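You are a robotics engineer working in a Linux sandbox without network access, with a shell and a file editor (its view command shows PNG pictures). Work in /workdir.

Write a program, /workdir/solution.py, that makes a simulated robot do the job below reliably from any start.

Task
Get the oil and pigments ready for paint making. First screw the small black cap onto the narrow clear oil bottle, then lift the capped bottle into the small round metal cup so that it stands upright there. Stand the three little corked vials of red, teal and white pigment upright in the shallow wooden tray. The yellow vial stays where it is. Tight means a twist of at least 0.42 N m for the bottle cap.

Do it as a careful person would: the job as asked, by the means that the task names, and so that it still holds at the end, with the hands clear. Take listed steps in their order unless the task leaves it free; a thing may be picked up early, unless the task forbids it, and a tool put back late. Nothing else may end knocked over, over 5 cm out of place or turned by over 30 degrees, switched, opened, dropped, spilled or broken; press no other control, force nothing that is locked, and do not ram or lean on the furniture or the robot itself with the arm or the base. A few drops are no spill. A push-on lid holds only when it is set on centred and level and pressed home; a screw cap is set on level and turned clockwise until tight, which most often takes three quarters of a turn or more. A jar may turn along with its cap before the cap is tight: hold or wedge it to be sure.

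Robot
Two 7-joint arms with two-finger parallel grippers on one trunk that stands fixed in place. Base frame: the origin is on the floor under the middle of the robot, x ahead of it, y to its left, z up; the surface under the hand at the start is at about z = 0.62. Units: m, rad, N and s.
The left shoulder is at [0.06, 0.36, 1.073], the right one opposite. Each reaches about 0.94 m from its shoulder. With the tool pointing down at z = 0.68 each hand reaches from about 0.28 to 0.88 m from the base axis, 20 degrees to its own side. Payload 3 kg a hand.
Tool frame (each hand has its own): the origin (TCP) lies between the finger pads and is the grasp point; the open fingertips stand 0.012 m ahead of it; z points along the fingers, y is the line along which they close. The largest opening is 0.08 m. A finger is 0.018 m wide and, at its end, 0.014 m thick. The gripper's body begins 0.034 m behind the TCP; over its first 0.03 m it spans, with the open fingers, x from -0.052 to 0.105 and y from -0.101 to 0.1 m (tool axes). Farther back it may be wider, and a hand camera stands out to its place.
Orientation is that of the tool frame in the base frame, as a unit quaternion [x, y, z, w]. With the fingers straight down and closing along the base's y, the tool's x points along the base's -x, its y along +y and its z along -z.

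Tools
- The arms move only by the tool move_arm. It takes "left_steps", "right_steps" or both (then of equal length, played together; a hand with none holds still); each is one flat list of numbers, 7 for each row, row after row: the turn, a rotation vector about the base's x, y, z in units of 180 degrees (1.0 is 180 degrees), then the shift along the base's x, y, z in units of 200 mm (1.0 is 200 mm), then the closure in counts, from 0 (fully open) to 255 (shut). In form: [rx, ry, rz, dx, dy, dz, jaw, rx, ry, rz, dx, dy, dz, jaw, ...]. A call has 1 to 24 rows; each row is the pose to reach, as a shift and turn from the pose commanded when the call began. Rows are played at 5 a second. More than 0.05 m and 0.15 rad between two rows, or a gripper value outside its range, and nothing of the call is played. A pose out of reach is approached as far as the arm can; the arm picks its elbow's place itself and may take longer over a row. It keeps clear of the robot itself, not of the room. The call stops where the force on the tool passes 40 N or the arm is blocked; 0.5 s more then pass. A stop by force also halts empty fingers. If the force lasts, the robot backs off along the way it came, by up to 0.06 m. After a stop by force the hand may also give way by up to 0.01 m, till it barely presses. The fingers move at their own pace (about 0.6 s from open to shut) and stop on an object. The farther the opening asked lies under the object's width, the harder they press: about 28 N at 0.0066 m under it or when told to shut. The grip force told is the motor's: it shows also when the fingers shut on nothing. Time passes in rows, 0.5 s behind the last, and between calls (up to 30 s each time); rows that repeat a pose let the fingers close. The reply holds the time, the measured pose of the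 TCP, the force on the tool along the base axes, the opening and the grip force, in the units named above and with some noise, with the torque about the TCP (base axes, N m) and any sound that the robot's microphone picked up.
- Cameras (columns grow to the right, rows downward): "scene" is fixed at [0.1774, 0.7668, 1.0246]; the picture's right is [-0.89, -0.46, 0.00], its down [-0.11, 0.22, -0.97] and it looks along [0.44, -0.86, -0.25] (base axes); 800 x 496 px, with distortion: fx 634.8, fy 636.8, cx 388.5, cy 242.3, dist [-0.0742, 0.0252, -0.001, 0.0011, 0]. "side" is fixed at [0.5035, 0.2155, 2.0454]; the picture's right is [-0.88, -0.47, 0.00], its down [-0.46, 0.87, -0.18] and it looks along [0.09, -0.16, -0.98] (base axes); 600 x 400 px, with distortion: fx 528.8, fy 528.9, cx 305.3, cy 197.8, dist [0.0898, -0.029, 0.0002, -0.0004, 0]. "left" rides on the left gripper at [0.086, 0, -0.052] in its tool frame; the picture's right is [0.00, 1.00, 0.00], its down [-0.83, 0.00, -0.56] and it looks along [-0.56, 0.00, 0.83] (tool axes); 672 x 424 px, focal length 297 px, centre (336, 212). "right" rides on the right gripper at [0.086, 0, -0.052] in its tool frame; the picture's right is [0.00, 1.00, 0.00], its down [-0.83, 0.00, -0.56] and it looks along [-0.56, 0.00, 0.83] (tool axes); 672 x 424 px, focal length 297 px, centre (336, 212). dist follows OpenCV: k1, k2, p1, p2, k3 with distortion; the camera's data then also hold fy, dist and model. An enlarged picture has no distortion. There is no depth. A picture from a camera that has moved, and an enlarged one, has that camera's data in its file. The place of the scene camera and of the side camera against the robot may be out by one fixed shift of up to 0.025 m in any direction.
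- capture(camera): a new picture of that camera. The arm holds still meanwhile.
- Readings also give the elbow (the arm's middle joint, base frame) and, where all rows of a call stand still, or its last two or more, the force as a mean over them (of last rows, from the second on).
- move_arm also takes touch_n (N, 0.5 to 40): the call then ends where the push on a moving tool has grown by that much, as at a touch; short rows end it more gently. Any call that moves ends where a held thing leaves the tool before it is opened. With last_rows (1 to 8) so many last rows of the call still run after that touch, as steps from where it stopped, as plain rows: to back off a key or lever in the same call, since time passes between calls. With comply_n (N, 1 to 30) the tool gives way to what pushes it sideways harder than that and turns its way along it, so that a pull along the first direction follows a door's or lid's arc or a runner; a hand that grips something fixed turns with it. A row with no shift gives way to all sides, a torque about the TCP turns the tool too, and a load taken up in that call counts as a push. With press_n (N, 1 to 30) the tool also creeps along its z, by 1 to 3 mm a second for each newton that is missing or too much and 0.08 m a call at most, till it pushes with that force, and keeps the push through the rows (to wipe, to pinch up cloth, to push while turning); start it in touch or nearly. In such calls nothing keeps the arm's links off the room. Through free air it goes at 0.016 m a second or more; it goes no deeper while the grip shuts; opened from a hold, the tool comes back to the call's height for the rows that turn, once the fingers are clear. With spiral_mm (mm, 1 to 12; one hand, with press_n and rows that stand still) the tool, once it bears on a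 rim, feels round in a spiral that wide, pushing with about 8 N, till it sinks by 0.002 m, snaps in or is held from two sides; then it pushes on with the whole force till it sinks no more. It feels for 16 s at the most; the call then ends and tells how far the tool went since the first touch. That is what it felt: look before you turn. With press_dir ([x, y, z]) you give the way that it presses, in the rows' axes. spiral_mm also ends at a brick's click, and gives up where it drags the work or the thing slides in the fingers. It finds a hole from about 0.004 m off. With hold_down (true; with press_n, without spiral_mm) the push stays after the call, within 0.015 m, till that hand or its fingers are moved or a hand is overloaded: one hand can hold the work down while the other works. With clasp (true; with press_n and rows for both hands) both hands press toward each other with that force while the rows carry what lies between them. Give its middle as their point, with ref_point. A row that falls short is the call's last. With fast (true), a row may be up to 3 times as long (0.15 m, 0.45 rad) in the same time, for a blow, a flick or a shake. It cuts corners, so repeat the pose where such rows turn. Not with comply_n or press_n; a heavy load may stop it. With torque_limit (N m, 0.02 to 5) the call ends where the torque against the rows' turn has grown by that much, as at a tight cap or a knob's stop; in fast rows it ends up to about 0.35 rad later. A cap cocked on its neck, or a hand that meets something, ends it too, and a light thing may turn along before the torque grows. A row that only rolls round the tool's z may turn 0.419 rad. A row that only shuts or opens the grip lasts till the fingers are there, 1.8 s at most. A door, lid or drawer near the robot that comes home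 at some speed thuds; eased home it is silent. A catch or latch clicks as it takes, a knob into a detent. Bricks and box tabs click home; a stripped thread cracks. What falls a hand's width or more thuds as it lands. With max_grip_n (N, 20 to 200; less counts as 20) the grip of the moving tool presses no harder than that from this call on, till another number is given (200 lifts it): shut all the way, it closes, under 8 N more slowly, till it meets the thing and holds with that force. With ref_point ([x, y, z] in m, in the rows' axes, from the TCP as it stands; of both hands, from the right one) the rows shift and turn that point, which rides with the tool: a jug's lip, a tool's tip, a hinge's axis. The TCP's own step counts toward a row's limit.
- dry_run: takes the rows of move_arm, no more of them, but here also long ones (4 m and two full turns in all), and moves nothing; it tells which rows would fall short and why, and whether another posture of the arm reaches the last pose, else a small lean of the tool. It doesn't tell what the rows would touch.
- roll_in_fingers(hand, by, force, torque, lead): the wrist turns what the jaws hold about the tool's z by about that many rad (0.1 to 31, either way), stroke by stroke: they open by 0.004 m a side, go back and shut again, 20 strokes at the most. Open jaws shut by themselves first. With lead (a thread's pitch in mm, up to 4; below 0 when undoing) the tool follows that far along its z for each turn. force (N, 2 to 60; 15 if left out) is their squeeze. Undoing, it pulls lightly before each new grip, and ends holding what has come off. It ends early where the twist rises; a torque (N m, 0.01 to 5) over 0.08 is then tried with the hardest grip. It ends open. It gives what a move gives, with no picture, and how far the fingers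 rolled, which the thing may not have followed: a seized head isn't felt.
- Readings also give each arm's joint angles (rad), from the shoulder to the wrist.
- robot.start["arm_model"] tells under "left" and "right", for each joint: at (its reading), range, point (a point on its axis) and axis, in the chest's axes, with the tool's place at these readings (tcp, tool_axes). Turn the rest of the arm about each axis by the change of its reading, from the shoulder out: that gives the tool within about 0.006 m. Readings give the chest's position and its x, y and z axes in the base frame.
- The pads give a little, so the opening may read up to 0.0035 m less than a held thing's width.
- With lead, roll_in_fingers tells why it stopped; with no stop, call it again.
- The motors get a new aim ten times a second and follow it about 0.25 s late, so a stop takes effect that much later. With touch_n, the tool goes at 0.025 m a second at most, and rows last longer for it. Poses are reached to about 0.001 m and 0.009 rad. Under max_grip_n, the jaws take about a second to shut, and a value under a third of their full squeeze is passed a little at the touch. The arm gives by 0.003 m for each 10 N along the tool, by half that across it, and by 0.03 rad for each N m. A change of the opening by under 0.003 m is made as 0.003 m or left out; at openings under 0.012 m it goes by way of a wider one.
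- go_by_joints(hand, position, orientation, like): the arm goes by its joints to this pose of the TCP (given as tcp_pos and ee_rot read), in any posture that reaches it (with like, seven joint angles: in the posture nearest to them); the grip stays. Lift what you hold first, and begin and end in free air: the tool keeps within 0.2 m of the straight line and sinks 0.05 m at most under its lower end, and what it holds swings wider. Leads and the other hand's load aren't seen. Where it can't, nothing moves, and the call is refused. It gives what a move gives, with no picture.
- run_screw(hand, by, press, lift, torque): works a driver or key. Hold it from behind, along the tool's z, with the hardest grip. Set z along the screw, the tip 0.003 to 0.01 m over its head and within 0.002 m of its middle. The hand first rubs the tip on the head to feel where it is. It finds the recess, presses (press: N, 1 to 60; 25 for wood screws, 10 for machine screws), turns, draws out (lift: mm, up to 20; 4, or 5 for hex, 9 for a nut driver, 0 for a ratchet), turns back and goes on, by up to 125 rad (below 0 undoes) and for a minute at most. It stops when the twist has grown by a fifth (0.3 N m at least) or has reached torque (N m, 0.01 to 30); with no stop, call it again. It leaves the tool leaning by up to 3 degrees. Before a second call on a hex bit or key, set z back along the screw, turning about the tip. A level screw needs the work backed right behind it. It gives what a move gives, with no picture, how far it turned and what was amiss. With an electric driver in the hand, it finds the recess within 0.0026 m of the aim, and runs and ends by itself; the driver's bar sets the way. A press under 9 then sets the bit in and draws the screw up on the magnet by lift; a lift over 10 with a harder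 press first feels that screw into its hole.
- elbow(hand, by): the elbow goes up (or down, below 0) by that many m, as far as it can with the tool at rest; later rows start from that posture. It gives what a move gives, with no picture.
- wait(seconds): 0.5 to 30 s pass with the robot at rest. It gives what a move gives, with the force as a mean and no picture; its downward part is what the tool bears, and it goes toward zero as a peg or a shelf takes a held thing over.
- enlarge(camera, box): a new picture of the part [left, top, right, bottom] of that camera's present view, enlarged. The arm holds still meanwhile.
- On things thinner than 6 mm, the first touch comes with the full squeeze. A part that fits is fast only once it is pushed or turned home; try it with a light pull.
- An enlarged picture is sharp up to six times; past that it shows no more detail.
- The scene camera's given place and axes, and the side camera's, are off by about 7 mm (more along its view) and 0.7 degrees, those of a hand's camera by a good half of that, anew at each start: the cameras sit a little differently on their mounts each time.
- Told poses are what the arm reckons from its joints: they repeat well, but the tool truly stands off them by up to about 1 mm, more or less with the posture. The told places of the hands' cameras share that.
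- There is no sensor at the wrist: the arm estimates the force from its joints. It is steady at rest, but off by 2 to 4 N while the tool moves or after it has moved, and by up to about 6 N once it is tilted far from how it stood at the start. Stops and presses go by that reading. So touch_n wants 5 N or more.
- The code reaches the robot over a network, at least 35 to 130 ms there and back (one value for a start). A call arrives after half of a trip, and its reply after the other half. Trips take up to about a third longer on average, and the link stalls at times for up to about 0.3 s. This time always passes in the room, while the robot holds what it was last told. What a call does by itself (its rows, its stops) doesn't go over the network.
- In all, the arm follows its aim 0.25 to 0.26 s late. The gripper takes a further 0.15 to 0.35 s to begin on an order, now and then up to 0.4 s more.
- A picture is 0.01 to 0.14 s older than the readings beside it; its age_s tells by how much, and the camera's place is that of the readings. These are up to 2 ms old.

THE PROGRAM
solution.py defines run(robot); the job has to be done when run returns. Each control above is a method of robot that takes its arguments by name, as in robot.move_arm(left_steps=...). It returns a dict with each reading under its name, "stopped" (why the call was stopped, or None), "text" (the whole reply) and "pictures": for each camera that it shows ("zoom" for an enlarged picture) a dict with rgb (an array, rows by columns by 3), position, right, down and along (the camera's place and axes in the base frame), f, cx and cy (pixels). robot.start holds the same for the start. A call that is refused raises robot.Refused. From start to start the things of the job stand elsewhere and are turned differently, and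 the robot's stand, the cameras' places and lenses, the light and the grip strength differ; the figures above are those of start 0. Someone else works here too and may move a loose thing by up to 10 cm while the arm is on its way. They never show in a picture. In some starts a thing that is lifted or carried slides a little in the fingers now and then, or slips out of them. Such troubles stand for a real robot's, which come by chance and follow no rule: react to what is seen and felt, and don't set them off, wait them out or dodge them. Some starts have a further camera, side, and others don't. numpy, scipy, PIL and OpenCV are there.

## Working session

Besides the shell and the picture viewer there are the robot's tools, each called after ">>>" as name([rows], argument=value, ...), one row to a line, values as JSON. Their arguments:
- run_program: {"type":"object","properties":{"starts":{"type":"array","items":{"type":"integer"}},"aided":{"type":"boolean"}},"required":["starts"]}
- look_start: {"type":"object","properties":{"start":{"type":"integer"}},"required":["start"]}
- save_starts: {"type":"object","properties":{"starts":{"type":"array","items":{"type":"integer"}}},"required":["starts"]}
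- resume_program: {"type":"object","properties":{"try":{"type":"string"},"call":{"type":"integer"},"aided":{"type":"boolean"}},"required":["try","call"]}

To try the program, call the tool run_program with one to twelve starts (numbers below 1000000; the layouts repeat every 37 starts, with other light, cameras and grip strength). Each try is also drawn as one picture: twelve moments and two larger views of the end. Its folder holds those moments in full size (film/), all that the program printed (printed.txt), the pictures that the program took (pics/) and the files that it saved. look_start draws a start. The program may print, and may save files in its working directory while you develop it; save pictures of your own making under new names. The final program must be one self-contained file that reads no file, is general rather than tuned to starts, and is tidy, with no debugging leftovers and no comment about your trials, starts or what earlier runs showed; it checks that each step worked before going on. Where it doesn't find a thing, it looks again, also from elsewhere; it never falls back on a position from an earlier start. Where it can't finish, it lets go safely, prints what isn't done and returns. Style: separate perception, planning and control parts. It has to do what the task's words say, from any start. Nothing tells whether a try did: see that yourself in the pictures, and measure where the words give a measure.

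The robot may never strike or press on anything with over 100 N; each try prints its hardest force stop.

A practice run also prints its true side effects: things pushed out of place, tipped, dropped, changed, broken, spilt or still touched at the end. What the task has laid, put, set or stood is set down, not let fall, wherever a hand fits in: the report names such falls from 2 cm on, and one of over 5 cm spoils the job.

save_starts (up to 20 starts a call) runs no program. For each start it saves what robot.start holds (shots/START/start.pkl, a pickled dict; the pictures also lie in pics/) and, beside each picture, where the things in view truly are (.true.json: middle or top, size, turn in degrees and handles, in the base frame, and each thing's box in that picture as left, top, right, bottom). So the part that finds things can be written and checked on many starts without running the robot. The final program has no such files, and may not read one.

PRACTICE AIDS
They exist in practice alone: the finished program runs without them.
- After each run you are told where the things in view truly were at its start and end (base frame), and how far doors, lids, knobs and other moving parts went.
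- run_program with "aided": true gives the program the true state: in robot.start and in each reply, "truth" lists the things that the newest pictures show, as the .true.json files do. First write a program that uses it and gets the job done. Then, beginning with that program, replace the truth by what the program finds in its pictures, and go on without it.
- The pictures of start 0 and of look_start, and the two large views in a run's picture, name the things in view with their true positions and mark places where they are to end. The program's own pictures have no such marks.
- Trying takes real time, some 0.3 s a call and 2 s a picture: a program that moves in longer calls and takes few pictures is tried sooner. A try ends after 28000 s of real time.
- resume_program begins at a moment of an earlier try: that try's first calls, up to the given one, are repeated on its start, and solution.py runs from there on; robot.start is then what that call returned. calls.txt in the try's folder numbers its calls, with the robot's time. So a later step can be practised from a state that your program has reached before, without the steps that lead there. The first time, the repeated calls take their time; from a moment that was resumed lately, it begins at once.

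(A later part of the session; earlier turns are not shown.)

```bash
cd /workdir && cat parts/3_control.py | head -420
```

```text
# ======================================================================================
# Control: moves
# ======================================================================================

class Hands:
    """The robot's two arms: their readings, and moves given as poses in the base frame."""
    WIDEST = 0.08

    def __init__(self, robot):
        self.robot, self.readings = robot, robot.start
        self.arms = {hand: Arm(robot.start, hand) for hand in HANDS}
        self.jaw = dict.fromkeys(HANDS, self.WIDEST)
        self.aim = {hand: self.pose(hand) for hand in HANDS}

    def read(self, hand, what):
        return np.array(self.readings[f"{hand}_{what}"], float)

    def pose(self, hand):
        return self.read(hand, "tcp_pos"), Rotation.from_quat(self.read(hand, "ee_rot")).as_matrix()

    def joints(self, hand):
        return self.read(hand, "joint angles")

    def opening(self, hand):
        return float(self.read(hand, "opening"))

    def balls(self, hand):
        return self.arms[hand].balls(self.joints(hand), self.opening(hand))

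    def play(self, hand, turns, shifts, **options):
        """One call of move_arm. Returns why it stopped, or None."""
        counts = np.clip(255 * (1 - self.jaw[hand] / self.WIDEST), 0, 255)
        rows = np.c_[np.divide(turns, np.pi), np.divide(shifts, 0.2), np.full(len(turns), counts)]
        self.readings = self.robot.move_arm(**{f"{hand}_steps": rows.ravel().tolist()}, **options)
        pos, rot = self.aim[hand]
        off_course = self.readings["stopped"] or "press_n" in options or "out of reach" in self.readings["text"]
        self.aim[hand] = self.pose(hand) if off_course else (pos + shifts[-1], turn(turns[-1]) @ rot)
        return self.readings["stopped"]

    def stay(self, hand, rows, **options):
        return self.play(hand, np.zeros((rows, 3)), np.zeros((rows, 3)), **options)

    def follow(self, hand, positions, rotations, step=0.025, **options):
        """Go through the poses in rows of at most step. Returns why the move stopped, or None."""
        pos, rot = self.aim[hand]
        positions, rotations = np.vstack([pos, positions]), np.concatenate([rot[None], rotations])
        turns = turn_between(rotations[:-1], rotations[1:])
        rows = np.maximum(norm(np.diff(positions, axis=0)) / step, norm(turns) / min(0.14, 5 * step + 0.02)) + 1e-6
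        marks = np.r_[0, np.cumsum(rows)]
        at = np.interp(np.linspace(0, marks[-1], int(np.ceil(marks[-1])) + 1)[1:], marks, np.arange(len(marks)))
        leg = np.minimum(at.astype(int), len(rows) - 1)
        share = (at - leg)[:, None]
        path = positions[leg] + share * (positions[leg + 1] - positions[leg])
        facing = turn(share * turns[leg]) @ rotations[leg]
        for first in range(0, len(path), 24):
            part = slice(first, first + 24)
            pos, rot = self.aim[hand]
            if norm(path[first] - pos) > 0.05 or norm(turn_between(rot, facing[first])) > 0.15:
                return "the way is out of reach"
            stopped = self.play(hand, turn_between(rot, facing[part]), path[part] - pos, **options)
            if stopped:
                return stopped
        return None

    def move(self, hand, pos, rot=None, step=0.025, **options):
        return self.follow(hand, pos[None], (self.aim[hand][1] if rot is None else rot)[None], step, **options)

    def settle(self, hand, pos, rot, tolerance):
        """Close the last small gap to a pose in free air, aiming past it by what the arm lags."""
        for _ in range(2):
            (at, facing), (aim_pos, aim_rot) = self.pose(hand), self.aim[hand]
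            if norm((pos - at)[:2]) < tolerance and norm(pos - at) < 2 * tolerance and norm(turn_between(facing, rot)) < 0.012:
                return
            if norm(pos - aim_pos) < tolerance / 2:
                expect_free(self.move(hand, aim_pos + 0.7 * (pos - at), rot, 0.01))
            else:
                expect_free(self.move(hand, pos, rot, 0.01))
        if norm(pos - self.pose(hand)[0]) > 0.004:
            raise Trouble(f"the {hand} hand does not reach its place")

    def set_opening(self, hand, width):
        self.jaw[hand] = width
        self.stay(hand, 1)

    def go(self, hand, postures):
        """Go by the joints through the postures, in stretches short enough to keep to the planned line."""
        for posture in postures:
            start = self.joints(hand)
            for joints in np.linspace(start, posture, 2 + int(np.abs(posture - start)[:6].max() / 1.2))[1:]:
                pos, rot = self.arms[hand].pose(joints)
                self.readings = self.robot.go_by_joints(hand=hand, position=pos.tolist(), like=joints.tolist(),
                                                        orientation=Rotation.from_matrix(rot).as_quat().tolist())
                self.aim[hand] = self.pose(hand) if self.readings["stopped"] else (pos, rot)
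                expect_free(self.readings["stopped"])

    def twist(self, hand):
        """The torque about the vertical between that hand and the other, as both of them feel it."""
        return (self.read(hand, "ft_torque")[2] - self.read(OTHER[hand], "ft_torque")[2]) / 2


def expect_free(stopped):
    if stopped:
        raise Trouble(f"a move was stopped: {stopped}")


# ======================================================================================
# Control: skills
# ======================================================================================

class Worker:
    """Looks, picks, carries and screws, checking each step."""
    SURVEY = ((0.55, 0.08, 1.03, 45, -15), (0.52, 0.18, 0.93, -15, 0), (0.55, 0.12, 1.05, -70, -15))
    TIGHT = 0.42

    def __init__(self, robot):
        self.robot, self.hands, self.eyes = robot, Hands(robot), Eyes()
        self.loads = dict.fromkeys(HANDS)
        self.ways_out = {hand: [] for hand in HANDS}
        self.tried, self.missing = [], set()

    @property
    def things(self):
        return self.eyes.things

    def carried(self):
        return {load.held.name for load in self.loads.values() if load}

    def load_now(self, hand):
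        return self.loads[hand].held.carried_to(*self.hands.pose(hand))

    # ---- looking

    def view(self, hand, picture=None):
        hands = self.hands
        picture = picture or self.robot.capture(camera=hand)["pictures"][hand]
        return self.eyes.tune(View(hand, picture, hands.pose(hand), hands.opening(hand), hands.balls(OTHER[hand]),
                                   self.loads[hand] and self.load_now(hand)))

    def survey(self):
        """Picture the bench from high up with both hands, and find everything on it."""
        views = [self.view(hand, self.robot.start["pictures"].get(hand)) for hand in HANDS]
        rests = {hand: arm.pose(arm.rest) for hand, arm in self.hands.arms.items()}
        self.hands.move(HANDS[1], *rests[HANDS[1]], step=0.045)
        for hand in HANDS:
            for pos, rot in [viewpoint(hand, *place) for place in self.SURVEY] + [rests[hand]]:
                self.hands.move(hand, pos, rot, 0.045)
                views.append(self.view(hand))
        self.eyes.survey(views)

    def look(self, hand, name, insist=False):
        """Look afresh with that hand's camera, and with the other's if the named thing doesn't show or one is lost."""
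        views, seen = [], {None}
        for camera in (hand, OTHER[hand]):
            views.append(self.view(camera))
            seen |= self.eyes.update(views, self.carried() | self.missing)
            if self.loads[camera]:
                self.loads[camera].held = self.eyes.measure_load(views[-1]).seen_from(*self.hands.pose(camera))
            if name in seen and self.eyes.lost <= self.missing:
                return
        if insist and name not in seen:
            self.eyes.lost.add(name)
        if name in self.eyes.lost:
            raise Trouble(f"the {name} is not to be seen where it was")

    def overview(self):
        """Look over the bench from more and more places, until each thing has shown or the places are used up."""
        self.rest_both()
        views, unseen = [], set(self.eyes.shapes)
        for hand, *pose in [(hand,) for hand in HANDS] + plan_viewpoints():
            if pose:
                self.rest(OTHER[hand])
                joints, reached = self.hands.arms[hand].natural(*pose)
                way = reached and plan_transit(self.space(hand), joints)
                if not way:
                    continue
                self.hands.go(hand, way)
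            views.append(self.view(hand))
            if len(views) > 4:
                self.eyes.lost |= unseen
            unseen = unseen - self.eyes.update(views, ()) | self.eyes.lost
            if not unseen:
                break
        self.missing = set(self.eyes.lost)

    def find(self, *names):
        """The named things, after a new look over the bench if one of them or anything else has got lost."""
        if self.eyes.lost - (self.missing - set(names)):
            self.overview()
        for name in self.eyes.lost.intersection(names):
            raise Trouble(f"the {name} is nowhere to be found")
        return [self.things[name] for name in names]

    # ---- getting about

    def space(self, hand, other_at_rest=False):
        hands, other = self.hands, self.hands.arms[OTHER[hand]]
        balls = other.balls(other.rest, hands.WIDEST) if other_at_rest else hands.balls(OTHER[hand])
        things = [thing for name, thing in self.things.items() if name not in self.carried()]
        return Space(hands.arms[hand], hands.joints(hand), self.eyes.bench, things, balls, self.tried)

    def spaces(self):
        return [self.space(hand, other_at_rest=True) for hand in HANDS]

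    def transit(self, hand, joints):
        way = plan_transit(self.space(hand), joints, self.hands.opening(hand))
        if way is None:
            raise Trouble(f"no free way for the {hand} arm")
        self.hands.go(hand, way)

    def rest(self, hand):
        if np.abs(self.hands.joints(hand) - self.hands.arms[hand].rest).max() > 0.3:
            self.transit(hand, self.hands.arms[hand].rest)

    def rest_both(self):
        """The arm that reaches farther across goes back first."""
        for hand in sorted(HANDS, key=lambda hand: SIDE[hand] * self.hands.pose(hand)[0][1]):
            self.rest(hand)

    def move_in(self, hand, pos, rot, step, touch):
        """A guarded move toward something, remembered so that the hand can leave the same way."""
        self.ways_out[hand].append(self.hands.aim[hand][0])
        return self.hands.move(hand, pos, rot, step, touch_n=touch)

    def back_out(self, hand):
        while self.ways_out[hand]:
            expect_free(self.hands.move(hand, self.ways_out[hand].pop(), step=0.015))

    def let_go(self, hand):
        if self.hands.jaw[hand] == 0:
            self.hands.set_opening(hand, self.hands.opening(hand) + RELEASE_PLAY + 0.002)
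        self.loads[hand] = None
        self.back_out(hand)

    # ---- picking and placing

    def approach(self, grasp, name, opening, stations):
        """Come to a grasp by way of the stations, following the thing with the camera."""
        hand, hands, planned = grasp.hand, self.hands, self.things[name]
        self.transit(hand, grasp.postures[-1])
        hands.jaw[hand], pos = opening, grasp.pos
        for k, station in enumerate(stations):
            if k and self.move_in(hand, pos + station, grasp.rot, 0.006, 10):
                raise Trouble(f"the hand touched something on the way to the {name}")
            self.look(hand, name, insist=not k)
            pos = grasp.pos + self.things[name].grip_point - planned.grip_point
            if norm(pos - grasp.pos) > 0.008 or norm(self.things[name].axis - planned.axis) > 0.15:
                raise Trouble(f"the {name} is not where it was")
            hands.settle(hand, pos + station, grasp.rot, 0.003 if station.any() else 0.0008)

    def close_on(self, hand, name, width):
        hands = self.hands
        hands.set_opening(hand, 0.0)
        if not -0.008 < hands.opening(hand) - width < 0.003:
            raise Trouble(f"the fingers did not close on the {name} as expected")

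    def pick(self, grasp):
        name, width = grasp.load.held.name, grasp.load.width
        self.tried.append(grasp)
        self.approach(grasp, name, min(width + FINGER_PLAY, self.hands.WIDEST), (RISE[-1], np.zeros(3)))
        self.close_on(grasp.hand, name, width)
        self.tried.pop()
        self.loads[grasp.hand] = replace(grasp.load)
        self.ways_out[grasp.hand].clear()

    def check_grip(self, hand, stopped=None):
        if "left the tool" in str(self.hands.readings["stopped"]):
            self.hands.stay(hand, 3)
        if self.hands.opening(hand) < self.loads[hand].width / 2:
            thing, self.loads[hand] = self.load_now(hand), None
            self.eyes.dropped(thing)
            raise Trouble(f"the {thing.name} slipped out of the fingers")
        expect_free(stopped)

    def carry(self, hand, planner, target=None):
        """Carry the load to above its place, following the target with the camera. Returns the place."""
        hands = self.hands
        for _ in range(4):
            here = Grasp(hand, *hands.aim[hand], hands.joints(hand)[None], 0.0, self.loads[hand])
            plan = planner(self.space(hand), [here])
            if not plan:
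                raise Trouble(f"no free way for the {here.load.held.name}")
            route, foot = lowered(self.space(hand), *plan), plan[1].foot
            anchor = target and self.things[target].local(foot)
            self.check_grip(hand, hands.move(hand, route.pos[0], route.rot[0], 0.015))
            far = int(np.sum(norm((route.pos - route.pos[-1])[:, :2]) > 0.12))
            parts = [slice(far), slice(far, None)] if target and far > 4 else [slice(None)]
            sole = here.load.sole
            for part in parts:
                if norm(here.load.sole - sole) > 0.007:
                    raise Trouble(f"the {here.load.held.name} has slid in the fingers")
                self.check_grip(hand, hands.follow(hand, route.pos[part], route.rot[part], 0.02))
                self.look(hand, target)
                if target:
                    foot = self.things[target].pos + self.things[target].rot @ anchor
                if norm(foot - route.foot) > 0.008:
                    break
            else:
                return foot
        raise Trouble(f"the {target} keeps moving")

    def line_up(self, hand, foot):
        """Bring the load level and exactly over the place. Returns the tool's pose with the load set down."""
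        load, (pos, rot) = self.loads[hand], self.hands.aim[hand]
        rot = aligning(rot @ load.up) @ rot
        down = foot - rot @ load.sole
        self.hands.settle(hand, np.r_[down[:2], pos[2]], rot, 0.0006 if load.held.shape is CAP else 0.001)
        self.check_grip(hand)
        return down, rot

    def lower(self, hand, down, rot, beyond):
        """Lower the load until it bears. Returns how far above the pose down that was."""
        hands = self.hands
        self.ways_out[hand].append(np.r_[down[:2], max(hands.pose(hand)[0][2], down[2] + HOVER)])
        stopped = hands.pose(hand)[0][2] > down[2] + 0.012 and hands.move(hand, down + 0.01 * UP, rot, 0.005, touch_n=7)
        self.check_grip(hand)
        if not stopped:
            stopped = hands.move(hand, down - beyond * UP, rot, 0.0015, touch_n=5)
            self.check_grip(hand)
        return hands.pose(hand)[0][2] - down[2] if stopped else -np.inf

    def set_down(self, hand, foot):
        name = self.loads[hand].held.name
        height = self.lower(hand, *self.line_up(hand, foot), 0.007)
        if not -0.005 < height < 0.02:
            raise Trouble(f"the {name} did not come to rest where it should")
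        self.eyes.note(self.eyes.rested(self.load_now(hand)), 0.003)
        self.let_go(hand)
        self.look(hand, name, insist=True)

    def transfer(self, grasp, planner, target=None):
        self.rest(OTHER[grasp.hand])
        self.pick(grasp)
        self.set_down(grasp.hand, self.carry(grasp.hand, planner, target))

    def shift(self, grasp, route, heights=BENCH_HEIGHTS):
        """Move a thing to another spot of the bench."""
        self.transfer(grasp, partial(plan_route, goal=Goal(route.foot[None], np.zeros(1), heights)))

    def stand_up(self, thing):
        plan = plan_righting(self.spaces(), thing)
        if not plan:
            raise Trouble(f"no way to stand the {thing.name} up")
        self.shift(*plan)

    def deliver(self, things, target, goal_of):
        """Take one of the things to the target, or first to a spot from which that can be done."""
        goal = goal_of()
        plan = plan_delivery(self.spaces(), things, goal)
        if not plan:
            raise Trouble(f"no way to bring the {' or the '.join(thing.name for thing in things)} to the {target}")
        if norm(goal.feet - plan[1].foot).min() > 1e-6:
            return self.shift(*plan)
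        known = self.things[target].pos

        def planner(space, grasps):
            unmoved = norm(self.things[target].pos - known) < 0.008
            return unmoved and plan_route(space, grasps, goal) or plan_route(space, grasps, goal_of())

        return self.transfer(plan[0], planner, target)

    def put_aside(self, hand):
        self.back_out(hand)
        thing = self.load_now(hand)
        spots = free_spots(self.eyes.bench, self.space(hand).things, thing, thing.pos, 120)[::3]
        self.set_down(hand, self.carry(hand, partial(plan_route, goal=bench_goal(spots, thing.pos, BENCH_HEIGHTS + (0.2,)))))

    def put_straight_down(self, hand):
        pos, rot = self.hands.aim[hand]
        self.lower(hand, pos + (BENCH_Z - self.load_now(hand).sole()[2]) * UP, rot, 0.015)
        self.eyes.dropped(self.load_now(hand))

    def free_hands(self):
        """Set down whatever is carried, on a free spot or else where it is, and let go with both hands."""
        for hand in sorted(HANDS, key=lambda hand: not self.loads[hand]):
            for put_down in (self.put_aside, self.put_aside, self.put_straight_down):
                if self.loads[hand]:
                    self.attempt(put_down, hand)
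            self.attempt(self.let_go, hand)
        self.attempt(self.rest_both)

    def attempt(self, action, *arguments):
        """Do something that may go wrong. Returns whether it went well."""
        try:
            action(*arguments)
        except (Trouble, self.robot.Refused) as trouble:
            print("Trouble:", trouble)
            return False
        return True

    # ---- the cap

    def hold_bottle(self, hold):
        back = -HOLD_STANDOFF * unit(hold.rot[:, 2] * (1, 1, 0))
        self.approach(hold, "bottle", self.hands.WIDEST, (back + HOLD_RISE * UP, back, np.zeros(3)))
        self.close_on(hold.hand, "bottle", 2 * OPEN_BOTTLE.radius)
        self.eyes.note(self.things["bottle"], 0.002)

    def seat_cap(self, hand):
        """Set the carried cap on the neck so that it sinks to the start of the thread."""
        hands = self.hands
        foot = self.carry(hand, lambda space, grasps: plan_cap_route(space, grasps, self.things["bottle"]), "bottle")
        down, rot = self.line_up(hand, foot)
        height = self.lower(hand, down - SEATED * UP, rot, 0.006)
        if height > SEATED / 2:
            hands.stay(hand, 10, press_n=8, spiral_mm=4)
            self.check_grip(hand)
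            height = hands.pose(hand)[0][2] - down[2] + SEATED
        if not abs(height) < SEATED / 2:
            raise Trouble("the cap does not sit on the neck")

    def regrip_cap(self, hand, pos, rot):
        self.hands.set_opening(hand, CAP.grip_width + RELEASE_PLAY)
        expect_free(self.hands.move(hand, pos, rot))
        self.close_on(hand, "cap", CAP.grip_width)

    def screw_cap(self, hand):
        """Turn the seated cap clockwise, stroke by stroke, until it takes well over the twist asked for."""
        hands, cap, rot = self.hands, self.load_now(hand), self.hands.pose(hand)[1]
        seated, start, turned = cap.grip_point, aligning(-rot[:, 2]) @ rot, 0.0
        if norm(seated - hands.pose(hand)[0]) > 0.0015 or norm(turn_between(rot, start)) > 0.03:
```

```bash
cd /workdir && sed -n 418,545p parts/3_control.py
```

```text
        hands, cap, rot = self.hands, self.load_now(hand), self.hands.pose(hand)[1]
        seated, start, turned = cap.grip_point, aligning(-rot[:, 2]) @ rot, 0.0
        if norm(seated - hands.pose(hand)[0]) > 0.0015 or norm(turn_between(rot, start)) > 0.03:
            self.regrip_cap(hand, seated, start)
            self.loads[hand].held = cap.seen_from(seated, start)
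        for stroke in range(10):
            slack = hands.twist(hand)
            stiff = hands.play(hand, np.outer(np.linspace(0, -STROKE, 15)[1:], UP), np.zeros((14, 3)),
                               press_n=4 if stroke else 6, torque_limit=0.3)
            if not stroke and stiff:
                hands.move(hand, seated, start)
                raise Trouble("the cap sits cocked on the neck")
            self.loads[hand] = None
            self.eyes.lost.add("cap")
            for _ in range(12 if stiff else 0):
                if hands.twist(hand) - slack > self.TIGHT + 0.22 or turn_between(hands.pose(hand)[1], start)[2] > STROKE + 0.15:
                    break
                hands.play(hand, [-0.06 * UP], [np.zeros(3)])
            turned += turn_between(hands.pose(hand)[1], start)[2]
            loaded = hands.twist(hand)
            hands.set_opening(hand, CAP.grip_width + RELEASE_PLAY)
            if loaded - hands.twist(hand) > self.TIGHT + 0.1:
                return self.eyes.capped()
            self.regrip_cap(hand, seated - PITCH * turned / (2 * np.pi) * UP, start)
        raise Trouble("the cap does not get tight")


# ======================================================================================
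# Control: the job
# ======================================================================================

class Job:
    """The task's steps in their order. Each is begun anew, from what is seen, until it is done."""
    TRIES = 9

    def __init__(self, worker):
        self.worker, self.things = worker, worker.things
        self.bottle_placed = self.checked = False

    def cap_bottle(self):
        worker = self.worker
        bottle, cap = worker.find("bottle", "cap")
        for thing in (bottle, cap):
            if not thing.upright:
                return worker.stand_up(thing)
        capping = plan_capping(worker.spaces(), bottle, cap)
        move = (not capping or capping.cost > 5 and not self.bottle_placed) and plan_work_spot(worker.spaces(), bottle, cap)
        if move:
            worker.shift(*move, OPEN_BOTTLE_HEIGHTS)
        elif not capping:
            raise Trouble("no way to hold the bottle and reach it with the cap")
        self.bottle_placed = True
        if not move:
            holder, turner = capping.hold.hand, capping.grasp.hand
            worker.rest(turner)
            worker.hold_bottle(capping.hold)
            worker.pick(capping.grasp)
            worker.seat_cap(turner)
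            worker.screw_cap(turner)
            worker.let_go(turner)
            worker.rest(turner)
            worker.let_go(holder)
        return None

    def bottle_into_cup(self):
        worker = self.worker
        bottle, _ = worker.find("bottle", "cup")
        if self.in_cup():
            return
        if bottle.upright:
            worker.deliver([bottle], "cup", lambda: cup_goal(worker.spaces(), self.things["cup"]))
        else:
            worker.stand_up(bottle)

    def vial_into_tray(self):
        worker = self.worker
        waiting = [name for name in VIALS if not self.in_tray(name)]
        _, *vials = worker.find("tray", *([name for name in waiting if name not in worker.missing] or waiting))
        vials = [vial for vial in vials if not self.in_tray(vial.name)]
        standing = [vial for vial in vials if vial.upright]
        if len(standing) < len(vials):
            worker.stand_up(next(vial for vial in vials if not vial.upright))
        elif vials:
            worker.deliver(vials, "tray", lambda: tray_goal(worker.spaces(), self.things["tray"], vials))

    def check(self):
        self.worker.overview()
        self.worker.rest_both()
        self.checked = True

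    def stands(self, name):
        return name not in self.worker.eyes.lost and self.things[name].upright

    def in_cup(self):
        return self.stands("bottle") and "cup" in self.things and norm((self.things["bottle"].pos - self.things["cup"].pos)[:2]) < 0.02

    def in_tray(self, name):
        return (self.stands(name) and "tray" in self.things
                and (np.abs(self.things["tray"].local(self.things[name].pos)[:2]) < TRAY_HALF - TRAY_WALL).all())

    def open_steps(self):
        """What is not done yet, in the order of the job, each with the step that does it if there is one."""
        capped, waiting = "cap" not in self.worker.eyes.shapes, [name for name in VIALS if not self.in_tray(name)]
        steps = [(capped, "the cap is not tight on the bottle", self.cap_bottle),
                 (self.in_cup(), "the bottle does not stand in the cup", capped and self.bottle_into_cup),
                 (not waiting, f"vials that do not stand in the tray: {', '.join(waiting)}", self.vial_into_tray),
                 (self.checked, "the hands are not back and the work is not checked", self.check)]
        return {text: step for done, text, step in steps if not done}

    def do(self):
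        tries = Counter()
        while steps := [(text, step) for text, step in self.open_steps().items() if step and tries[text] < self.TRIES]:
            text, step = steps[0]
            tries[text] += 1
            self.checked = False
            if not self.worker.attempt(step):
                self.worker.free_hands()


def run(robot):
    job = Job(Worker(robot))
    if job.worker.attempt(job.worker.survey):
        job.do()
    for text in job.open_steps():
        print("Not done:", text)
```

```bash
cd /workdir && cat parts/1_perception.py | head -290
```

```text
# ======================================================================================
# Perception: pictures and the cameras' mounts
# ======================================================================================

NO_BALLS = np.zeros((0, 4))


def sample(image, pixels):
    """The image's values at pixels of any batch shape, interpolated; zero outside the image."""
    flat = np.ascontiguousarray(pixels, np.float32).reshape(-1, pixels.shape[-2], 2)
    return cv2.remap(image, flat, None, cv2.INTER_LINEAR).reshape(pixels.shape[:-1] + image.shape[2:])


def bench_grid(step):
    """Points that cover all of the bench's plane within the robot's sight."""
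    x, y = np.meshgrid(np.arange(0.15, 1.25, step), np.arange(-0.75, 0.75, step), indexing="ij")
    return np.stack([x, y, np.full_like(x, BENCH_Z)], -1)


def box_corners(low, high):
    return np.array(np.meshgrid(*zip(low, high))).reshape(3, -1).T


class View:
    """One picture of a hand's camera, with what stood in front of it."""

    def __init__(self, hand, picture, pose, opening, other_arm, load):
        self.hand, self.pose, self.opening, self.other_arm, self.load = hand, pose, opening, other_arm, load
        red, green, blue = np.moveaxis(np.log(cv2.GaussianBlur(picture["rgb"].astype(np.float32), (0, 0), 0.6) + 8), -1, 0)
        self.colour = np.stack([(red + green + blue) / 3, red - green, green - blue], -1)
        self.focal, self.centre = picture["f"], np.array([picture["cx"], picture["cy"]]) - 0.5
        self.told_origin = np.array(picture["position"])
        self.told_axes = Rotation.from_matrix(np.stack([picture[key] for key in ("right", "down", "along")], 1)).as_matrix()
        self.mount(np.zeros(6))
        self.clear, self.wood = self.beside_fingers(), np.zeros(3, np.float32)

    def mount(self, error):
        """Correct the camera's told place by a shift and a turn in its own axes."""
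        self.origin, self.axes = self.told_origin + self.told_axes @ error[:3], self.told_axes @ turn(error[3:])

    def project(self, points):
        local = (points - self.origin) @ self.axes
        return self.centre + self.focal * local[..., :2] / np.maximum(local[..., 2:], 1e-3)

    def on_plane(self, pixels, height):
        rays = np.concatenate([(pixels - self.centre) / self.focal, np.ones_like(pixels[..., :1])], -1) @ self.axes.T
        return self.origin + rays * (height - self.origin[2]) / np.minimum(rays[..., 2:], -1e-3)

    def beside_fingers(self):
        """A mask of the pixels that the hand's own fingers leave free."""
        clear = np.pad(np.ones(np.subtract(self.colour.shape[:2], 6), np.float32), 3)
        gap, (pos, rot) = self.opening / 2, self.pose
        tip = box_corners((-0.0105, gap - 0.001, -0.011), (0.0105, gap + 0.016, 0.0135))
        root = box_corners((-0.012, gap + 0.004, -0.05), (0.012, gap + 0.031, -0.032))
        for side in (-1, 1):
            hull = cv2.convexHull(self.project(pos + np.vstack([tip, root]) * (1, side, 1) @ rot.T).astype(np.int32))
            cv2.fillConvexPoly(clear, hull, 0.0)
        return clear

    def shows(self, points, balls=NO_BALLS):
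        """Which points lie in the picture, hidden neither by the arms nor by the balls."""
        balls = np.vstack([self.other_arm, balls])
        rays, centres = points - self.origin, balls[:, :3] - self.origin
        along = unit(rays) @ centres.T
        hidden = (along > 0) & (along < norm(rays)[..., None]) & (norm(centres) ** 2 - along ** 2 < balls[:, 3] ** 2)
        return (sample(self.clear, self.project(points)) > 0.99) & ~hidden.any(-1)

    def painted(self, paint, points):
        """How much the picture looks like that paint at the points, from 0 to 1."""
        return likeness(paint, sample(self.colour, self.project(points)) - self.wood)


def wood_colour(views):
    """The usual colour of the bench's middle in these views."""
    grid = bench_grid(0.01)
    middle = grid[(np.abs(grid[..., :2] - (0.65, 0.0)) < (0.2, 0.35)).all(-1)]
    return np.median(np.vstack([sample(view.colour, view.project(middle))[view.shows(middle)] for view in views]), axis=0)


def likeness(paint, colour):
    """How much colours look like a paint. They are logs of brightness, red/green and green/blue, less the wood's."""
    light, red, yellow = np.moveaxis(colour, -1, 0)
    plain = ramp(np.abs(red), 0.45, 0.3) * ramp(np.abs(yellow), 0.55, 0.4)
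    grey = -red - yellow
    return {
        "wood": lambda: ramp(np.hypot(red, yellow), 0.14, 0.06) * ramp(light, -0.8, -0.5),
        "bench": lambda: ramp(grey, 0.22, 0.12) * ramp(grey, -0.3, -0.2) * plain * ramp(light, -1.0, -0.7),
        "red": lambda: ramp(red, 0.2, 0.4),
        "teal": lambda: ramp(-red, 0.25, 0.45),
        "yellow": lambda: ramp(yellow - red, 0.3, 0.5),
        "white": lambda: plain * ramp(grey, 0.04, 0.14) * ramp(light, -0.8, -0.55),
        "cork": lambda: plain * ramp(grey, 0.02, -0.08),
        "tray": lambda: plain * ramp(grey, -0.02, -0.1),
        "metal": lambda: plain * ramp(grey, 0.15, 0.28) * ramp(light, -1.4, -1.1),
        "oil": lambda: plain * ramp(grey, 0.08, 0.18) * ramp(light, 0.1, -0.1),
        "glass": lambda: plain * ramp(grey, -0.04, 0.04),
        "ring": lambda: plain * ramp(light, -0.25, -0.6),
        "black": lambda: plain * np.maximum(ramp(light, -0.55, -0.85), ramp(grey, 0.2, 0.3) * ramp(light, 0.3, 0.0)),
    }[paint]()


class Calibration:
    """Finds how the hands' cameras sit on their mounts by matching the bench's grain between views."""
    STEP, PATCH = 0.0015, 20
    MOUNT_SPREAD, POSE_SPREAD = (0.004, 0.004, 0.009, 0.007, 0.007, 0.007), (0.0005,) * 3 + (0.001,) * 3

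    def __init__(self, views):
        self.views, self.grid = views, bench_grid(self.STEP)
        self.spreads = np.array(self.MOUNT_SPREAD * 2 + self.POSE_SPREAD * len(views))

    def grain(self, view):
        """The bench's fine texture as seen from above, and where it shows."""
        pixels = view.project(self.grid)
        wood = cv2.erode(np.float32(view.painted("wood", self.grid) * sample(view.clear, pixels) > 0.5), np.ones((9, 9)))
        light = sample(view.colour[..., 0], pixels) * wood
        fine, broad = (cv2.GaussianBlur(light, (0, 0), size) / (cv2.GaussianBlur(wood, (0, 0), size) + 1e-4)
                       for size in (1.2, 5))
        return np.clip(fine - broad, -0.04, 0.04) * wood, wood

    def match(self, patch, around):
        """Where the patch lies in a wider one, in cells from its middle, and how sure that is; or None."""
        scores = cv2.matchTemplate(around, patch, cv2.TM_CCOEFF_NORMED)
        peak = np.array(np.unravel_index(scores.argmax(), scores.shape))
        if scores.max() < 0.6 or peak.min() < 1 or peak.max() > len(scores) - 2:
            return None
        near = scores[peak[0] - 1:peak[0] + 2, peak[1] - 1:peak[1] + 2].astype(float)
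        slope = np.array([near[2, 1] - near[0, 1], near[1, 2] - near[1, 0]]) / 2
        skew = (near[0, 2] + near[2, 0] - near[0, 0] - near[2, 2]) / 4
        bend = np.array([[2 * near[1, 1] - near[0, 1] - near[2, 1], skew], [skew, 2 * near[1, 1] - near[1, 0] - near[1, 2]]])
        if np.linalg.eigvalsh(bend)[0] < 0.004:
            return None
        return peak - len(scores) // 2 + np.linalg.solve(bend, slope), np.linalg.cholesky(bend / (1.05 - near[1, 1])).T

    def matches(self, reach):
        """Rows of (first view, second view, pixel in the first, pixel in the second, weight)."""
        grains, rows, wide = [self.grain(view) for view in self.views], [], self.PATCH + reach
        cells = list(product(*(range(wide, size - wide, 30) for size in self.grid.shape[:2])))
        for a, b in combinations(range(len(self.views)), 2):
            for i, j in cells if self.views[a].hand == self.views[b].hand or (a + b) % 3 == 0 else ():
                patch, around = (np.s_[i - half:i + half + 1, j - half:j + half + 1] for half in (self.PATCH, wide))
                found = (min(grains[a][1][patch].mean(), grains[b][1][patch].mean()) > 0.95
                         and self.match(grains[a][0][patch], grains[b][0][around]))
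                if found:
                    rows.append((a, b, self.views[a].project(self.grid[i, j]),
                                 self.views[b].project(self.grid[i, j] + self.STEP * np.r_[found[0], 0]), found[1]))
        return rows

    def misfit(self, errors, first, second, first_pixels, second_pixels, weights):
        errors, apart = (errors * self.spreads).reshape(-1, 6), np.zeros((len(first), 2))
        for k, view in enumerate(self.views):
            view.mount(errors[HANDS.index(view.hand)] + errors[2 + k])
            apart[first == k] += view.on_plane(first_pixels[first == k], BENCH_Z)[:, :2]
            apart[second == k] -= view.on_plane(second_pixels[second == k], BENCH_Z)[:, :2]
        return (weights @ apart[..., None]).ravel() / 0.0005

    def solve(self):
        """The error of each hand's camera mount, as a shift and a turn."""
        errors, nudges = np.zeros(len(self.spreads)), np.eye(len(self.spreads))
        for reach, tolerances in ((14, (8, 4, 2, 1, 0.5)), (4, (1, 1, 1))):
            columns = [np.array(column) for column in zip(*self.matches(reach))]
            for tolerance in tolerances if columns else ():
                misfit = self.misfit(errors, *columns)
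                slopes = np.stack([self.misfit(errors + 1e-3 * nudge, *columns) - misfit for nudge in nudges]) / 1e-3
                weighted = slopes * 0.1 / (1 + (misfit / tolerance) ** 2)
                errors -= np.linalg.solve(weighted @ slopes.T + nudges, weighted @ misfit + errors)
        return dict(zip(HANDS, (errors * self.spreads).reshape(-1, 6)))


# ======================================================================================
# Perception: fitting the things' outlines to the pictures
# ======================================================================================

@dataclass(frozen=True)
class Part:
    """A convex part of a thing: its corners, and the paint that shows that deep inside its outline.

    A hole has its paint around it, at a negative depth.
    """
    corners: np.ndarray
    paint: str
    depth: float
    samples: int
    opaque: bool = False

    def ball(self, thing):
        middle = self.corners.mean(0)
        return np.r_[thing.pos + thing.rot @ middle, 0.95 * norm(self.corners - middle).max()]


def drum(radius, bottom, top):
    around = np.linspace(0, 2 * np.pi, 32, endpoint=False)
    return np.array([(radius * np.cos(a), radius * np.sin(a), z) for z in sorted({bottom, top}) for a in around])


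RING = Part(drum(0.0166, 0.15, 0.152), "ring", 0.0015, 48)
LID = Part(drum(0.0166, 0.1555, 0.171), "black", 0.004, 64, opaque=True)
BOTTLE_BODY = [Part(drum(0.0297, 0.097, 0.097), "oil", 0.006, 32), Part(drum(0.0308, 0.004, 0.11), "glass", 0.004, 32)]
PARTS = {
    CAP: [Part(drum(0.0165, 0.0, 0.0154), "black", 0.004, 64)],
    CUP: [Part(drum(0.0365, 0.06, 0.06), "metal", 0.005, 48), Part(drum(0.04, 0.06, 0.06), "metal", 0.006, 48)],
    TRAY: [Part(box_corners((-0.0813, -0.0663, 0.0), (0.0813, 0.0663, 0.0297)), "tray", 0.004, 160),
           Part(box_corners((-0.0772, -0.0622, 0.029), (0.0772, 0.0622, 0.029)), "tray", -0.002, 80)],
    OPEN_BOTTLE: [RING, Part(drum(0.0134, RING_HEIGHT, RING_HEIGHT), "ring", -0.0015, 32)] + BOTTLE_BODY,
    CAPPED_BOTTLE: [LID, RING] + BOTTLE_BODY,
}
CORK = Part(drum(0.0094, 0.045, 0.056), "cork", 0.004, 32, opaque=True)


def parts_of(thing):
    """A thing's parts; the opaque ones hide those after them."""
    if thing.shape is VIAL:
        return [CORK, Part(drum(0.0114, 0.045, 0.045), thing.name, 0.004, 16), Part(drum(0.011, 0.0, 0.045), thing.name, 0.005, 56)]
    if thing.shape is CAPPED_BOTTLE and thing.lying:
        return [LID, Part(drum(0.0308, 0.004, 0.11), "glass", 0.004, 96)]
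    return PARTS[thing.shape]


def screen_balls(things):
    """Balls that hide about as much as the things do."""
    return np.reshape([(*thing.pos + z * thing.axis, 1.15 * radius) for thing in things if thing.shape is not TRAY
                       for radius, bottom, top in thing.shape.stack
                       for z in np.linspace(bottom, top, 3 + int((top - bottom) / radius))[1:-1]], (-1, 4))


def outline(view, thing, part):
    """Points along a part's outline in a view, and the directions in the picture that lead outward from them."""
    corners = thing.pos + part.corners @ thing.rot.T
    loop = corners[cv2.convexHull(view.project(corners).astype(np.float32), returnPoints=False)[:, 0]]
    loop = np.vstack([loop, loop[:1]])
    way = np.r_[0, np.cumsum(norm(np.diff(unit(loop - view.origin), axis=0)))]
    at = way[-1] * (np.arange(part.samples) + np.array([[0.3], [0.5], [0.7]])) / part.samples
    behind, points, ahead = np.stack([np.interp(at, way, column) for column in loop.T], -1)
    return points, unit(view.project(ahead) - view.project(behind))[:, ::-1] * (1, -1)


@dataclass
class Freedom:
    """The ways in which a thing may be off: rows of a shift and a turn about the pivot, each as far as it may go."""
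    twists: np.ndarray
    pivot: np.ndarray

    @classmethod
    def on_bench(cls, thing, reach, swing):
        twists = [(reach, 0, 0, 0, 0, 0), (0, reach, 0, 0, 0, 0), (0, 0, 0, 0, 0, swing)]
        return cls(np.array(twists[:3 if thing.shape is TRAY or thing.lying else 2]), thing.middle)

    @classmethod
    def in_fingers(cls, thing, pos, rot):
        zero = np.zeros(3)
        twists = [np.r_[0.006 * np.cross(rot[:, 1], UP), zero], np.r_[0.014 * UP, zero], np.r_[zero, 0.15 * rot[:, 1]]]
        return cls(np.array(twists[:2 if thing.shape is CAP else 3]), pos)

    def moved(self, thing, amounts):
        shift, spin = np.split(amounts @ self.twists, 2)
        return replace(thing, pos=self.pivot + shift + turn(spin) @ (thing.pos - self.pivot), rot=turn(spin) @ thing.rot)

    def slopes(self, view, points, outward):
        """By how many pixels each twist moves each point of an outline outward."""
        moves = self.twists[:, None, :3] + np.cross(self.twists[:, None, 3:], points - self.pivot)
        return 100 * ((view.project(points + 0.01 * moves) - view.project(points)) * outward).sum(-1).T


def edge_evidence(view, part, points, stride, reach):
    """For each point of an outline: how much the picture looks like the part's edge, at strides across it."""
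    pixels = view.project(points)[:, None] + np.arange(-reach - 8, reach + 9)[:, None] * stride[:, None]
    colours = sample(view.colour, pixels)
    light = np.exp(colours[..., 0])
    step = (((light[:, 6:-2] - light[:, 2:-6]) / cv2.blur(light, (13, 1))[:, 4:-4]) ** 2
            + ((colours[:, 8:, 1:] - colours[:, :-8, 1:]) ** 2).sum(-1))
    edge = (step / (cv2.dilate(step, np.ones((1, 9))) + 0.05 ** 2))[:, 4:-4]
    inward = (part.depth * view.focal / norm(points - view.origin))[:, None, None] * unit(stride)[:, None]
    pixels = pixels[:, 8:-8]
    deep, shallow, outside = (likeness(part.paint, sample(view.colour, pixels + way * inward) - view.wood)
                              for way in (-1, -0.25, 1))
    return edge * np.maximum(deep, shallow) * (1 - 0.4 * outside) * sample(view.clear, pixels)


def read_outlines(thing, views, screens, freedom, scale):
    """For each part in each view: the evidence across its visible outline, and how the freedom moves that outline."""
    for view in views:
        balls = screens
        for part in parts_of(thing):
            points, outward = outline(view, thing, part)
            shown = view.shows(points, balls)
            if shown.sum() >= 4:
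                points, outward = points[shown], outward[shown]
                stride = np.maximum(0.5, 0.0003 * view.focal / ((points - view.origin) @ view.axes[:, 2:]))
                slopes = freedom.slopes(view, points, outward) / stride
                reach = int(min(scale * np.abs(slopes).sum(1).max(), 300)) + 3
                yield edge_evidence(view, part, points, stride * outward, reach), slopes
```

```bash
cd /workdir && sed -n 290,530p parts/1_perception.py
```

```text
                yield edge_evidence(view, part, points, stride * outward, reach), slopes
            if part.opaque:
                balls = np.vstack([balls, part.ball(thing)])


@dataclass
class Fit:
    """A thing laid onto the pictures: the share of its outline found, how many whole outlines showed, and its error."""
    thing: Thing
    score: float
    shown: float
    error: float


def fit_outline(thing, views, screens, freedom, scales=(1, 0.25, 0.06)):
    """Move the thing within its freedom, in finer and finer steps, to where its outline is best borne out."""
    axes = len(freedom.twists)
    steps = np.array(list(product(np.linspace(-1, 1, 15), repeat=axes)))
    amounts = np.zeros(axes)
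    for scale in scales:
        trials, total, count = amounts + scale * steps, 0.0, 1e-9
        for evidence, slopes in read_outlines(freedom.moved(thing, amounts), views, screens, freedom, scale):
            spread = int(scale * np.abs(slopes).sum(1).mean() / 14)
            evidence = cv2.GaussianBlur(cv2.dilate(evidence, np.ones((1, 2 * spread + 1))), (7, 1), 1.5)
            index = np.rint(scale * steps @ slopes.T).astype(int) + evidence.shape[1] // 2
            total = total + evidence[np.arange(len(slopes)), index.clip(0, evidence.shape[1] - 1)].sum(1)
            count += len(slopes)
        amounts = trials[np.argmax(total / count - 0.12 * norm(trials) ** 2)]
    return judge(freedom.moved(thing, amounts), views, screens, freedom)


def judge(thing, views, screens, freedom):
    """How well the thing's outline is borne out, on the whole and in the direction where it is least so."""
    read = list(read_outlines(thing, views, screens, freedom, 0.0))
    if not read:
        return Fit(thing, 0.0, 0.0, np.inf)
    borne = np.concatenate([evidence[:, 1:-1].max(1) for evidence, _ in read])
    slopes = np.vstack([slopes for _, slopes in read])[:, :2] / norm(freedom.twists[:2, :3])
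    angles = np.radians(np.arange(0, 180, 15))
    weights = (slopes @ [np.cos(angles), np.sin(angles)]) ** 2 + 1.0
    whole = sum(part.samples for part in parts_of(thing))
    return Fit(thing, (borne @ weights / weights.sum(0)).min(), len(borne) / whole,
               np.sqrt(whole / ((borne + 1e-6) @ weights).min()))


def wrong_way_round(cap, view, screens):
    """Whether a near view shows the cap's hollow where its smooth top should be, or the reverse."""
    sight = view.origin - cap.middle
    facing = cap.axis @ unit(sight)
    rings = cap.pos + np.array([drum(radius, 0, 0) for radius in (0.012, 0.015)]) @ cap.rot.T
    rings = rings + CAP.height * cap.axis * (facing > 0)
    shown = view.shows(rings, screens).all(0)
    if abs(facing) < 0.5 or norm(sight) > 0.2 or shown.mean() < 0.6:
        return False
    inner, rim = sample(view.colour[..., 0], view.project(rings))[:, shown]
    return (np.median(np.abs(rim - inner)) > 0.25) == (facing > 0)


# ======================================================================================
# Perception: the bench, and keeping track of the things on it
# ======================================================================================

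CELL = 0.005
FOUND, GONE = 0.38, 0.2
MARKS = {VIAL: (None, 0.024, 0.012), CAP: ("ring", 0.008, 0.017), CUP: ("metal", 0.06, 0.04),
         TRAY: ("tray", 0.015, 0.0825), OPEN_BOTTLE: ("oil", 0.08, 0.032), CAPPED_BOTTLE: ("ring", 0.163, 0.017)}


def votes(views, paint, points, screens=NO_BALLS):
    """The share of the views that see that paint at each point, among those that show the point."""
    shown = np.array([view.shows(points, screens) for view in views])
    return (shown * [view.painted(paint, points) for view in views]).sum(0) / (shown.sum(0) + 1e-3)


def disc_mean(image, radius):
    cells = np.arange(-int(radius / CELL), int(radius / CELL) + 1)
    disc = np.hypot(*np.meshgrid(cells, cells)) <= radius / CELL
    return cv2.filter2D(image, -1, disc / disc.sum(), borderType=cv2.BORDER_CONSTANT)


def blobs(image, radius):
    """How much each cell is the middle of a round blob of that radius."""
    return 2 * disc_mean(image, radius) - 2 * disc_mean(image, 1.4 * radius + CELL)


def find_bench(views):
    """The bench's edges, from where the views agree on wood, and the fan, from its round white foot."""
    grid = bench_grid(CELL)
    bare = votes(views, "bench", grid) > 0.7
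    rows, columns = (np.flatnonzero(count > share * count.max())[[0, -1]]
                     for count, share in ((bare.sum(1), 0.15), (bare.sum(0), 0.35)))
    bench = Bench(*grid[rows, columns, :2])
    feet = blobs(votes(views, "white", grid + 0.01 * UP), FAN_FOOT) * bench.holds(grid, FAN_FOOT / 2)
    if feet.max() > 0.5:
        bench.fan = grid[np.unravel_index(feet.argmax(), feet.shape)][:2]
    return bench


def find_clutter(views, bench, things):
    """The footprints of whatever else covers the bench."""
    grid = bench_grid(CELL)
    covered = (votes(views, "bench", grid + 0.022 * UP, screen_balls(things)) < 0.7) & bench.holds(grid, 0.0)
    for thing in things:
        covered &= thing_gap(thing, grid) > 0.025
    if bench.fan is not None:
        covered &= norm(grid[..., :2] - bench.fan) > FAN_FOOT + 0.02
    boxes = cv2.connectedComponentsWithStats(cv2.morphologyEx(np.uint8(covered), cv2.MORPH_OPEN, np.ones((11, 11))))[2][1:]
    return tuple((grid[top, left, :2] - 0.01, grid[top + height - 1, left + width - 1, :2] + 0.01)
                 for left, top, width, height, _ in boxes)


def stances(shape):
    """The ways in which a thing may stand or, having fallen, lie: groups of rotations."""
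    if shape is TRAY:
        return [yawed(np.radians(np.arange(0, 180, 15.0)))]
    lying = yawed(np.radians(np.arange(0, 180 if shape is CAP else 360, 20.0))) @ turn((0.0, np.pi / 2, 0.0))
    return [np.eye(3)[None]] + [lying] * (shape is not CUP)


class Eyes:
    """What is known of the bench and the things on it, kept up to date from the hands' cameras."""

    def __init__(self):
        self.shapes, self.things, self.errors = dict(SHAPES), {}, {}
        self.lost = set(SHAPES)
        self.bench = None
        self.woods, self.mounts = dict.fromkeys(HANDS, np.zeros(3, np.float32)), dict.fromkeys(HANDS, np.zeros(6))

    def tune(self, view):
        view.wood = self.woods[view.hand]
        view.mount(self.mounts[view.hand])
        return view

    def survey(self, views):
        """Learn the cameras' colours and mounts, then find the bench and everything on it."""
        self.woods = {hand: wood_colour([view for view in views if view.hand == hand]) for hand in HANDS}
        self.mounts = Calibration(list(map(self.tune, views))).solve()
        self.bench = find_bench(list(map(self.tune, views)))
        self.search(views, ())
        self.bench.clutter = find_clutter(views, self.bench, self.others(()))

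    def others(self, names):
        return [thing for name, thing in self.things.items() if name not in names and name not in self.lost]

    def note(self, thing, error):
        self.things[thing.name], self.errors[thing.name] = thing, max(error, 0.0012)
        self.lost.discard(thing.name)

    def dropped(self, thing):
        self.things[thing.name] = self.rested(thing)
        self.lost.add(thing.name)

    def capped(self):
        """From now on the cap is a part of the bottle."""
        self.shapes["bottle"] = self.things["bottle"].shape = CAPPED_BOTTLE
        del self.shapes["cap"], self.things["cap"]
        self.lost.discard("cap")

    def rested(self, thing):
        """The thing as it comes to rest: on an end or on its side, on the bench, in the tray or the cup, or on the neck."""
        floor = BENCH_Z
        thing = thing.turned(aligning(thing.axis, unit(thing.axis * ((1, 1, 0) if thing.lying else UP))))
        for holder in self.others([thing.name]):
            local = holder.local(thing.middle)[:2]
            if holder.shape is TRAY and (np.abs(local) < TRAY_HALF).all():
                floor += TRAY_FLOOR
            if holder.shape is CUP and norm(local) < CUP.radius:
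                floor += CUP_FLOOR
            if holder.shape is OPEN_BOTTLE and thing.shape is CAP and norm(local) < 0.01:
                floor += NECK_TOP - SEATED
        return replace(thing, pos=thing.pos + (floor - thing.sole()[2]) * UP)

    def candidates(self, name, rots, views, screens):
        """The thing in those rotations at the spots where the views show a blob of its paint."""
        shape, grid = self.shapes[name], bench_grid(CELL)
        paint, height, radius = MARKS[shape]
        lying = rots[0, 2, 2] < 0.5
        marks = votes(views, paint or name, grid + (shape.radius if lying else height) * UP, screens)
        strength = cv2.GaussianBlur(blobs(marks, radius), (0, 0), 0.3 * radius / CELL) * self.bench.holds(grid, 0.0)
        peaks = np.flatnonzero((strength == cv2.dilate(strength, np.ones((9, 9)))) & (strength > 0.08))
        spots = grid.reshape(-1, 3)[peaks[np.argsort(-strength.flat[peaks])]]
        spots = [spot for spot in spots if self.has_room(name, spot)][:3 if len(rots) > 1 else 8]
        spots += [bottle.pos for bottle in self.others(()) if shape is CAP and bottle.shape is OPEN_BOTTLE and not lying]
        return [self.rested(Thing(name, shape, spot - height * rot[:, 2], rot)) for spot in spots for rot in rots]

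    def has_room(self, name, spot):
        others = [thing for thing in self.others([name]) if thing.shape is not TRAY and (name, thing.name) != ("bottle", "cup")]
        bench = self.bench if name in self.things else replace(self.bench, clutter=())
        return room_gap(bench, spot + 0.018 * UP) > -0.01 and all(
            thing_gap(thing, np.r_[spot[:2], thing.middle[2]]) > 0.004 for thing in others)

    def search(self, views, skip, reach=np.inf):
        """Seek the lost things in the views, that far from where they were. Returns the names of those found."""
        found = set()
        for name in [name for name in self.shapes if name in self.lost and name not in skip]:
            screens = screen_balls(self.others({name, *skip}) + [view.load for view in views if view.load])
            fits = []
            for rots in stances(self.shapes[name]):
                if max((fit.score for fit in fits), default=0) < 0.7:
                    rough = [fit_outline(thing, views, screens, Freedom.on_bench(thing, 0.018 + thing.shape.radius / 10, 0.2), (1,))
                             for thing in self.candidates(name, rots, views, screens)
                             if norm(thing.pos - self.things.get(name, thing).pos) < reach]
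                    for fit in sorted(rough, key=lambda fit: -fit.score * min(fit.shown, 1))[:3]:
                        thing = self.rested(fit.thing)
                        fits.append(fit_outline(thing, views, screens, Freedom.on_bench(thing, 0.008, 0.1)))
                    fits = [fit for fit in fits if fit.shown > 0.7 and fit.score > FOUND + 0.2 / fit.shown]
            if fits:
                best = max(fits, key=lambda fit: fit.score)
                self.note(best.thing, best.error)
                self.bench.clutter = tuple(box for box in self.bench.clutter if box_gap(best.thing.middle[:2], *box) > -0.01)
                found.add(name)
        return found

    def update(self, view, skip):
        """Check each thing in the view. Returns the names of those seen; those plainly gone count as lost."""
        seen = set()
        for thing in self.others(skip):
            screens = screen_balls(self.others({thing.name, *skip}) + [view.load] * bool(view.load))
            fit = fit_outline(thing, [view], screens, Freedom.on_bench(thing, 0.012, 0.1))
            if fit.shown > 0.35 and fit.score > FOUND and fit.error < 0.004:
                seen.add(thing.name)
                before, shift = self.errors[thing.name], fit.thing.pos - thing.pos
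                share = before ** 2 / (before ** 2 + fit.error ** 2) if norm(shift) < 4 * np.hypot(before, fit.error) else 1
                thing = replace(thing, pos=thing.pos + share * shift,
                                rot=turn(share * turn_between(thing.rot, fit.thing.rot)) @ thing.rot)
                if thing.shape is CAP and wrong_way_round(fit.thing, view, screens):
                    thing = thing.turned(turn(np.pi * thing.rot[:, 0]))
                self.note(thing, min(before, fit.error))
            elif fit.shown > 0.6 and fit.score < GONE:
                self.lost.add(thing.name)
        return seen

    def measure_load(self, view):
        """The carried thing as it lies in the fingers now."""
        load, (pos, rot) = view.load, view.pose
        still = fit_outline(load, [view], NO_BALLS, Freedom(np.c_[0.0012 * rot.T, np.zeros((3, 3))], pos), (1,))
        slid = fit_outline(replace(load, pos=load.pos - 0.008 * UP), [view], NO_BALLS, Freedom.in_fingers(load, pos, rot))
        return slid.thing if slid.error < 0.0038 and slid.score > max(0.28, still.score + 0.12) else load
```

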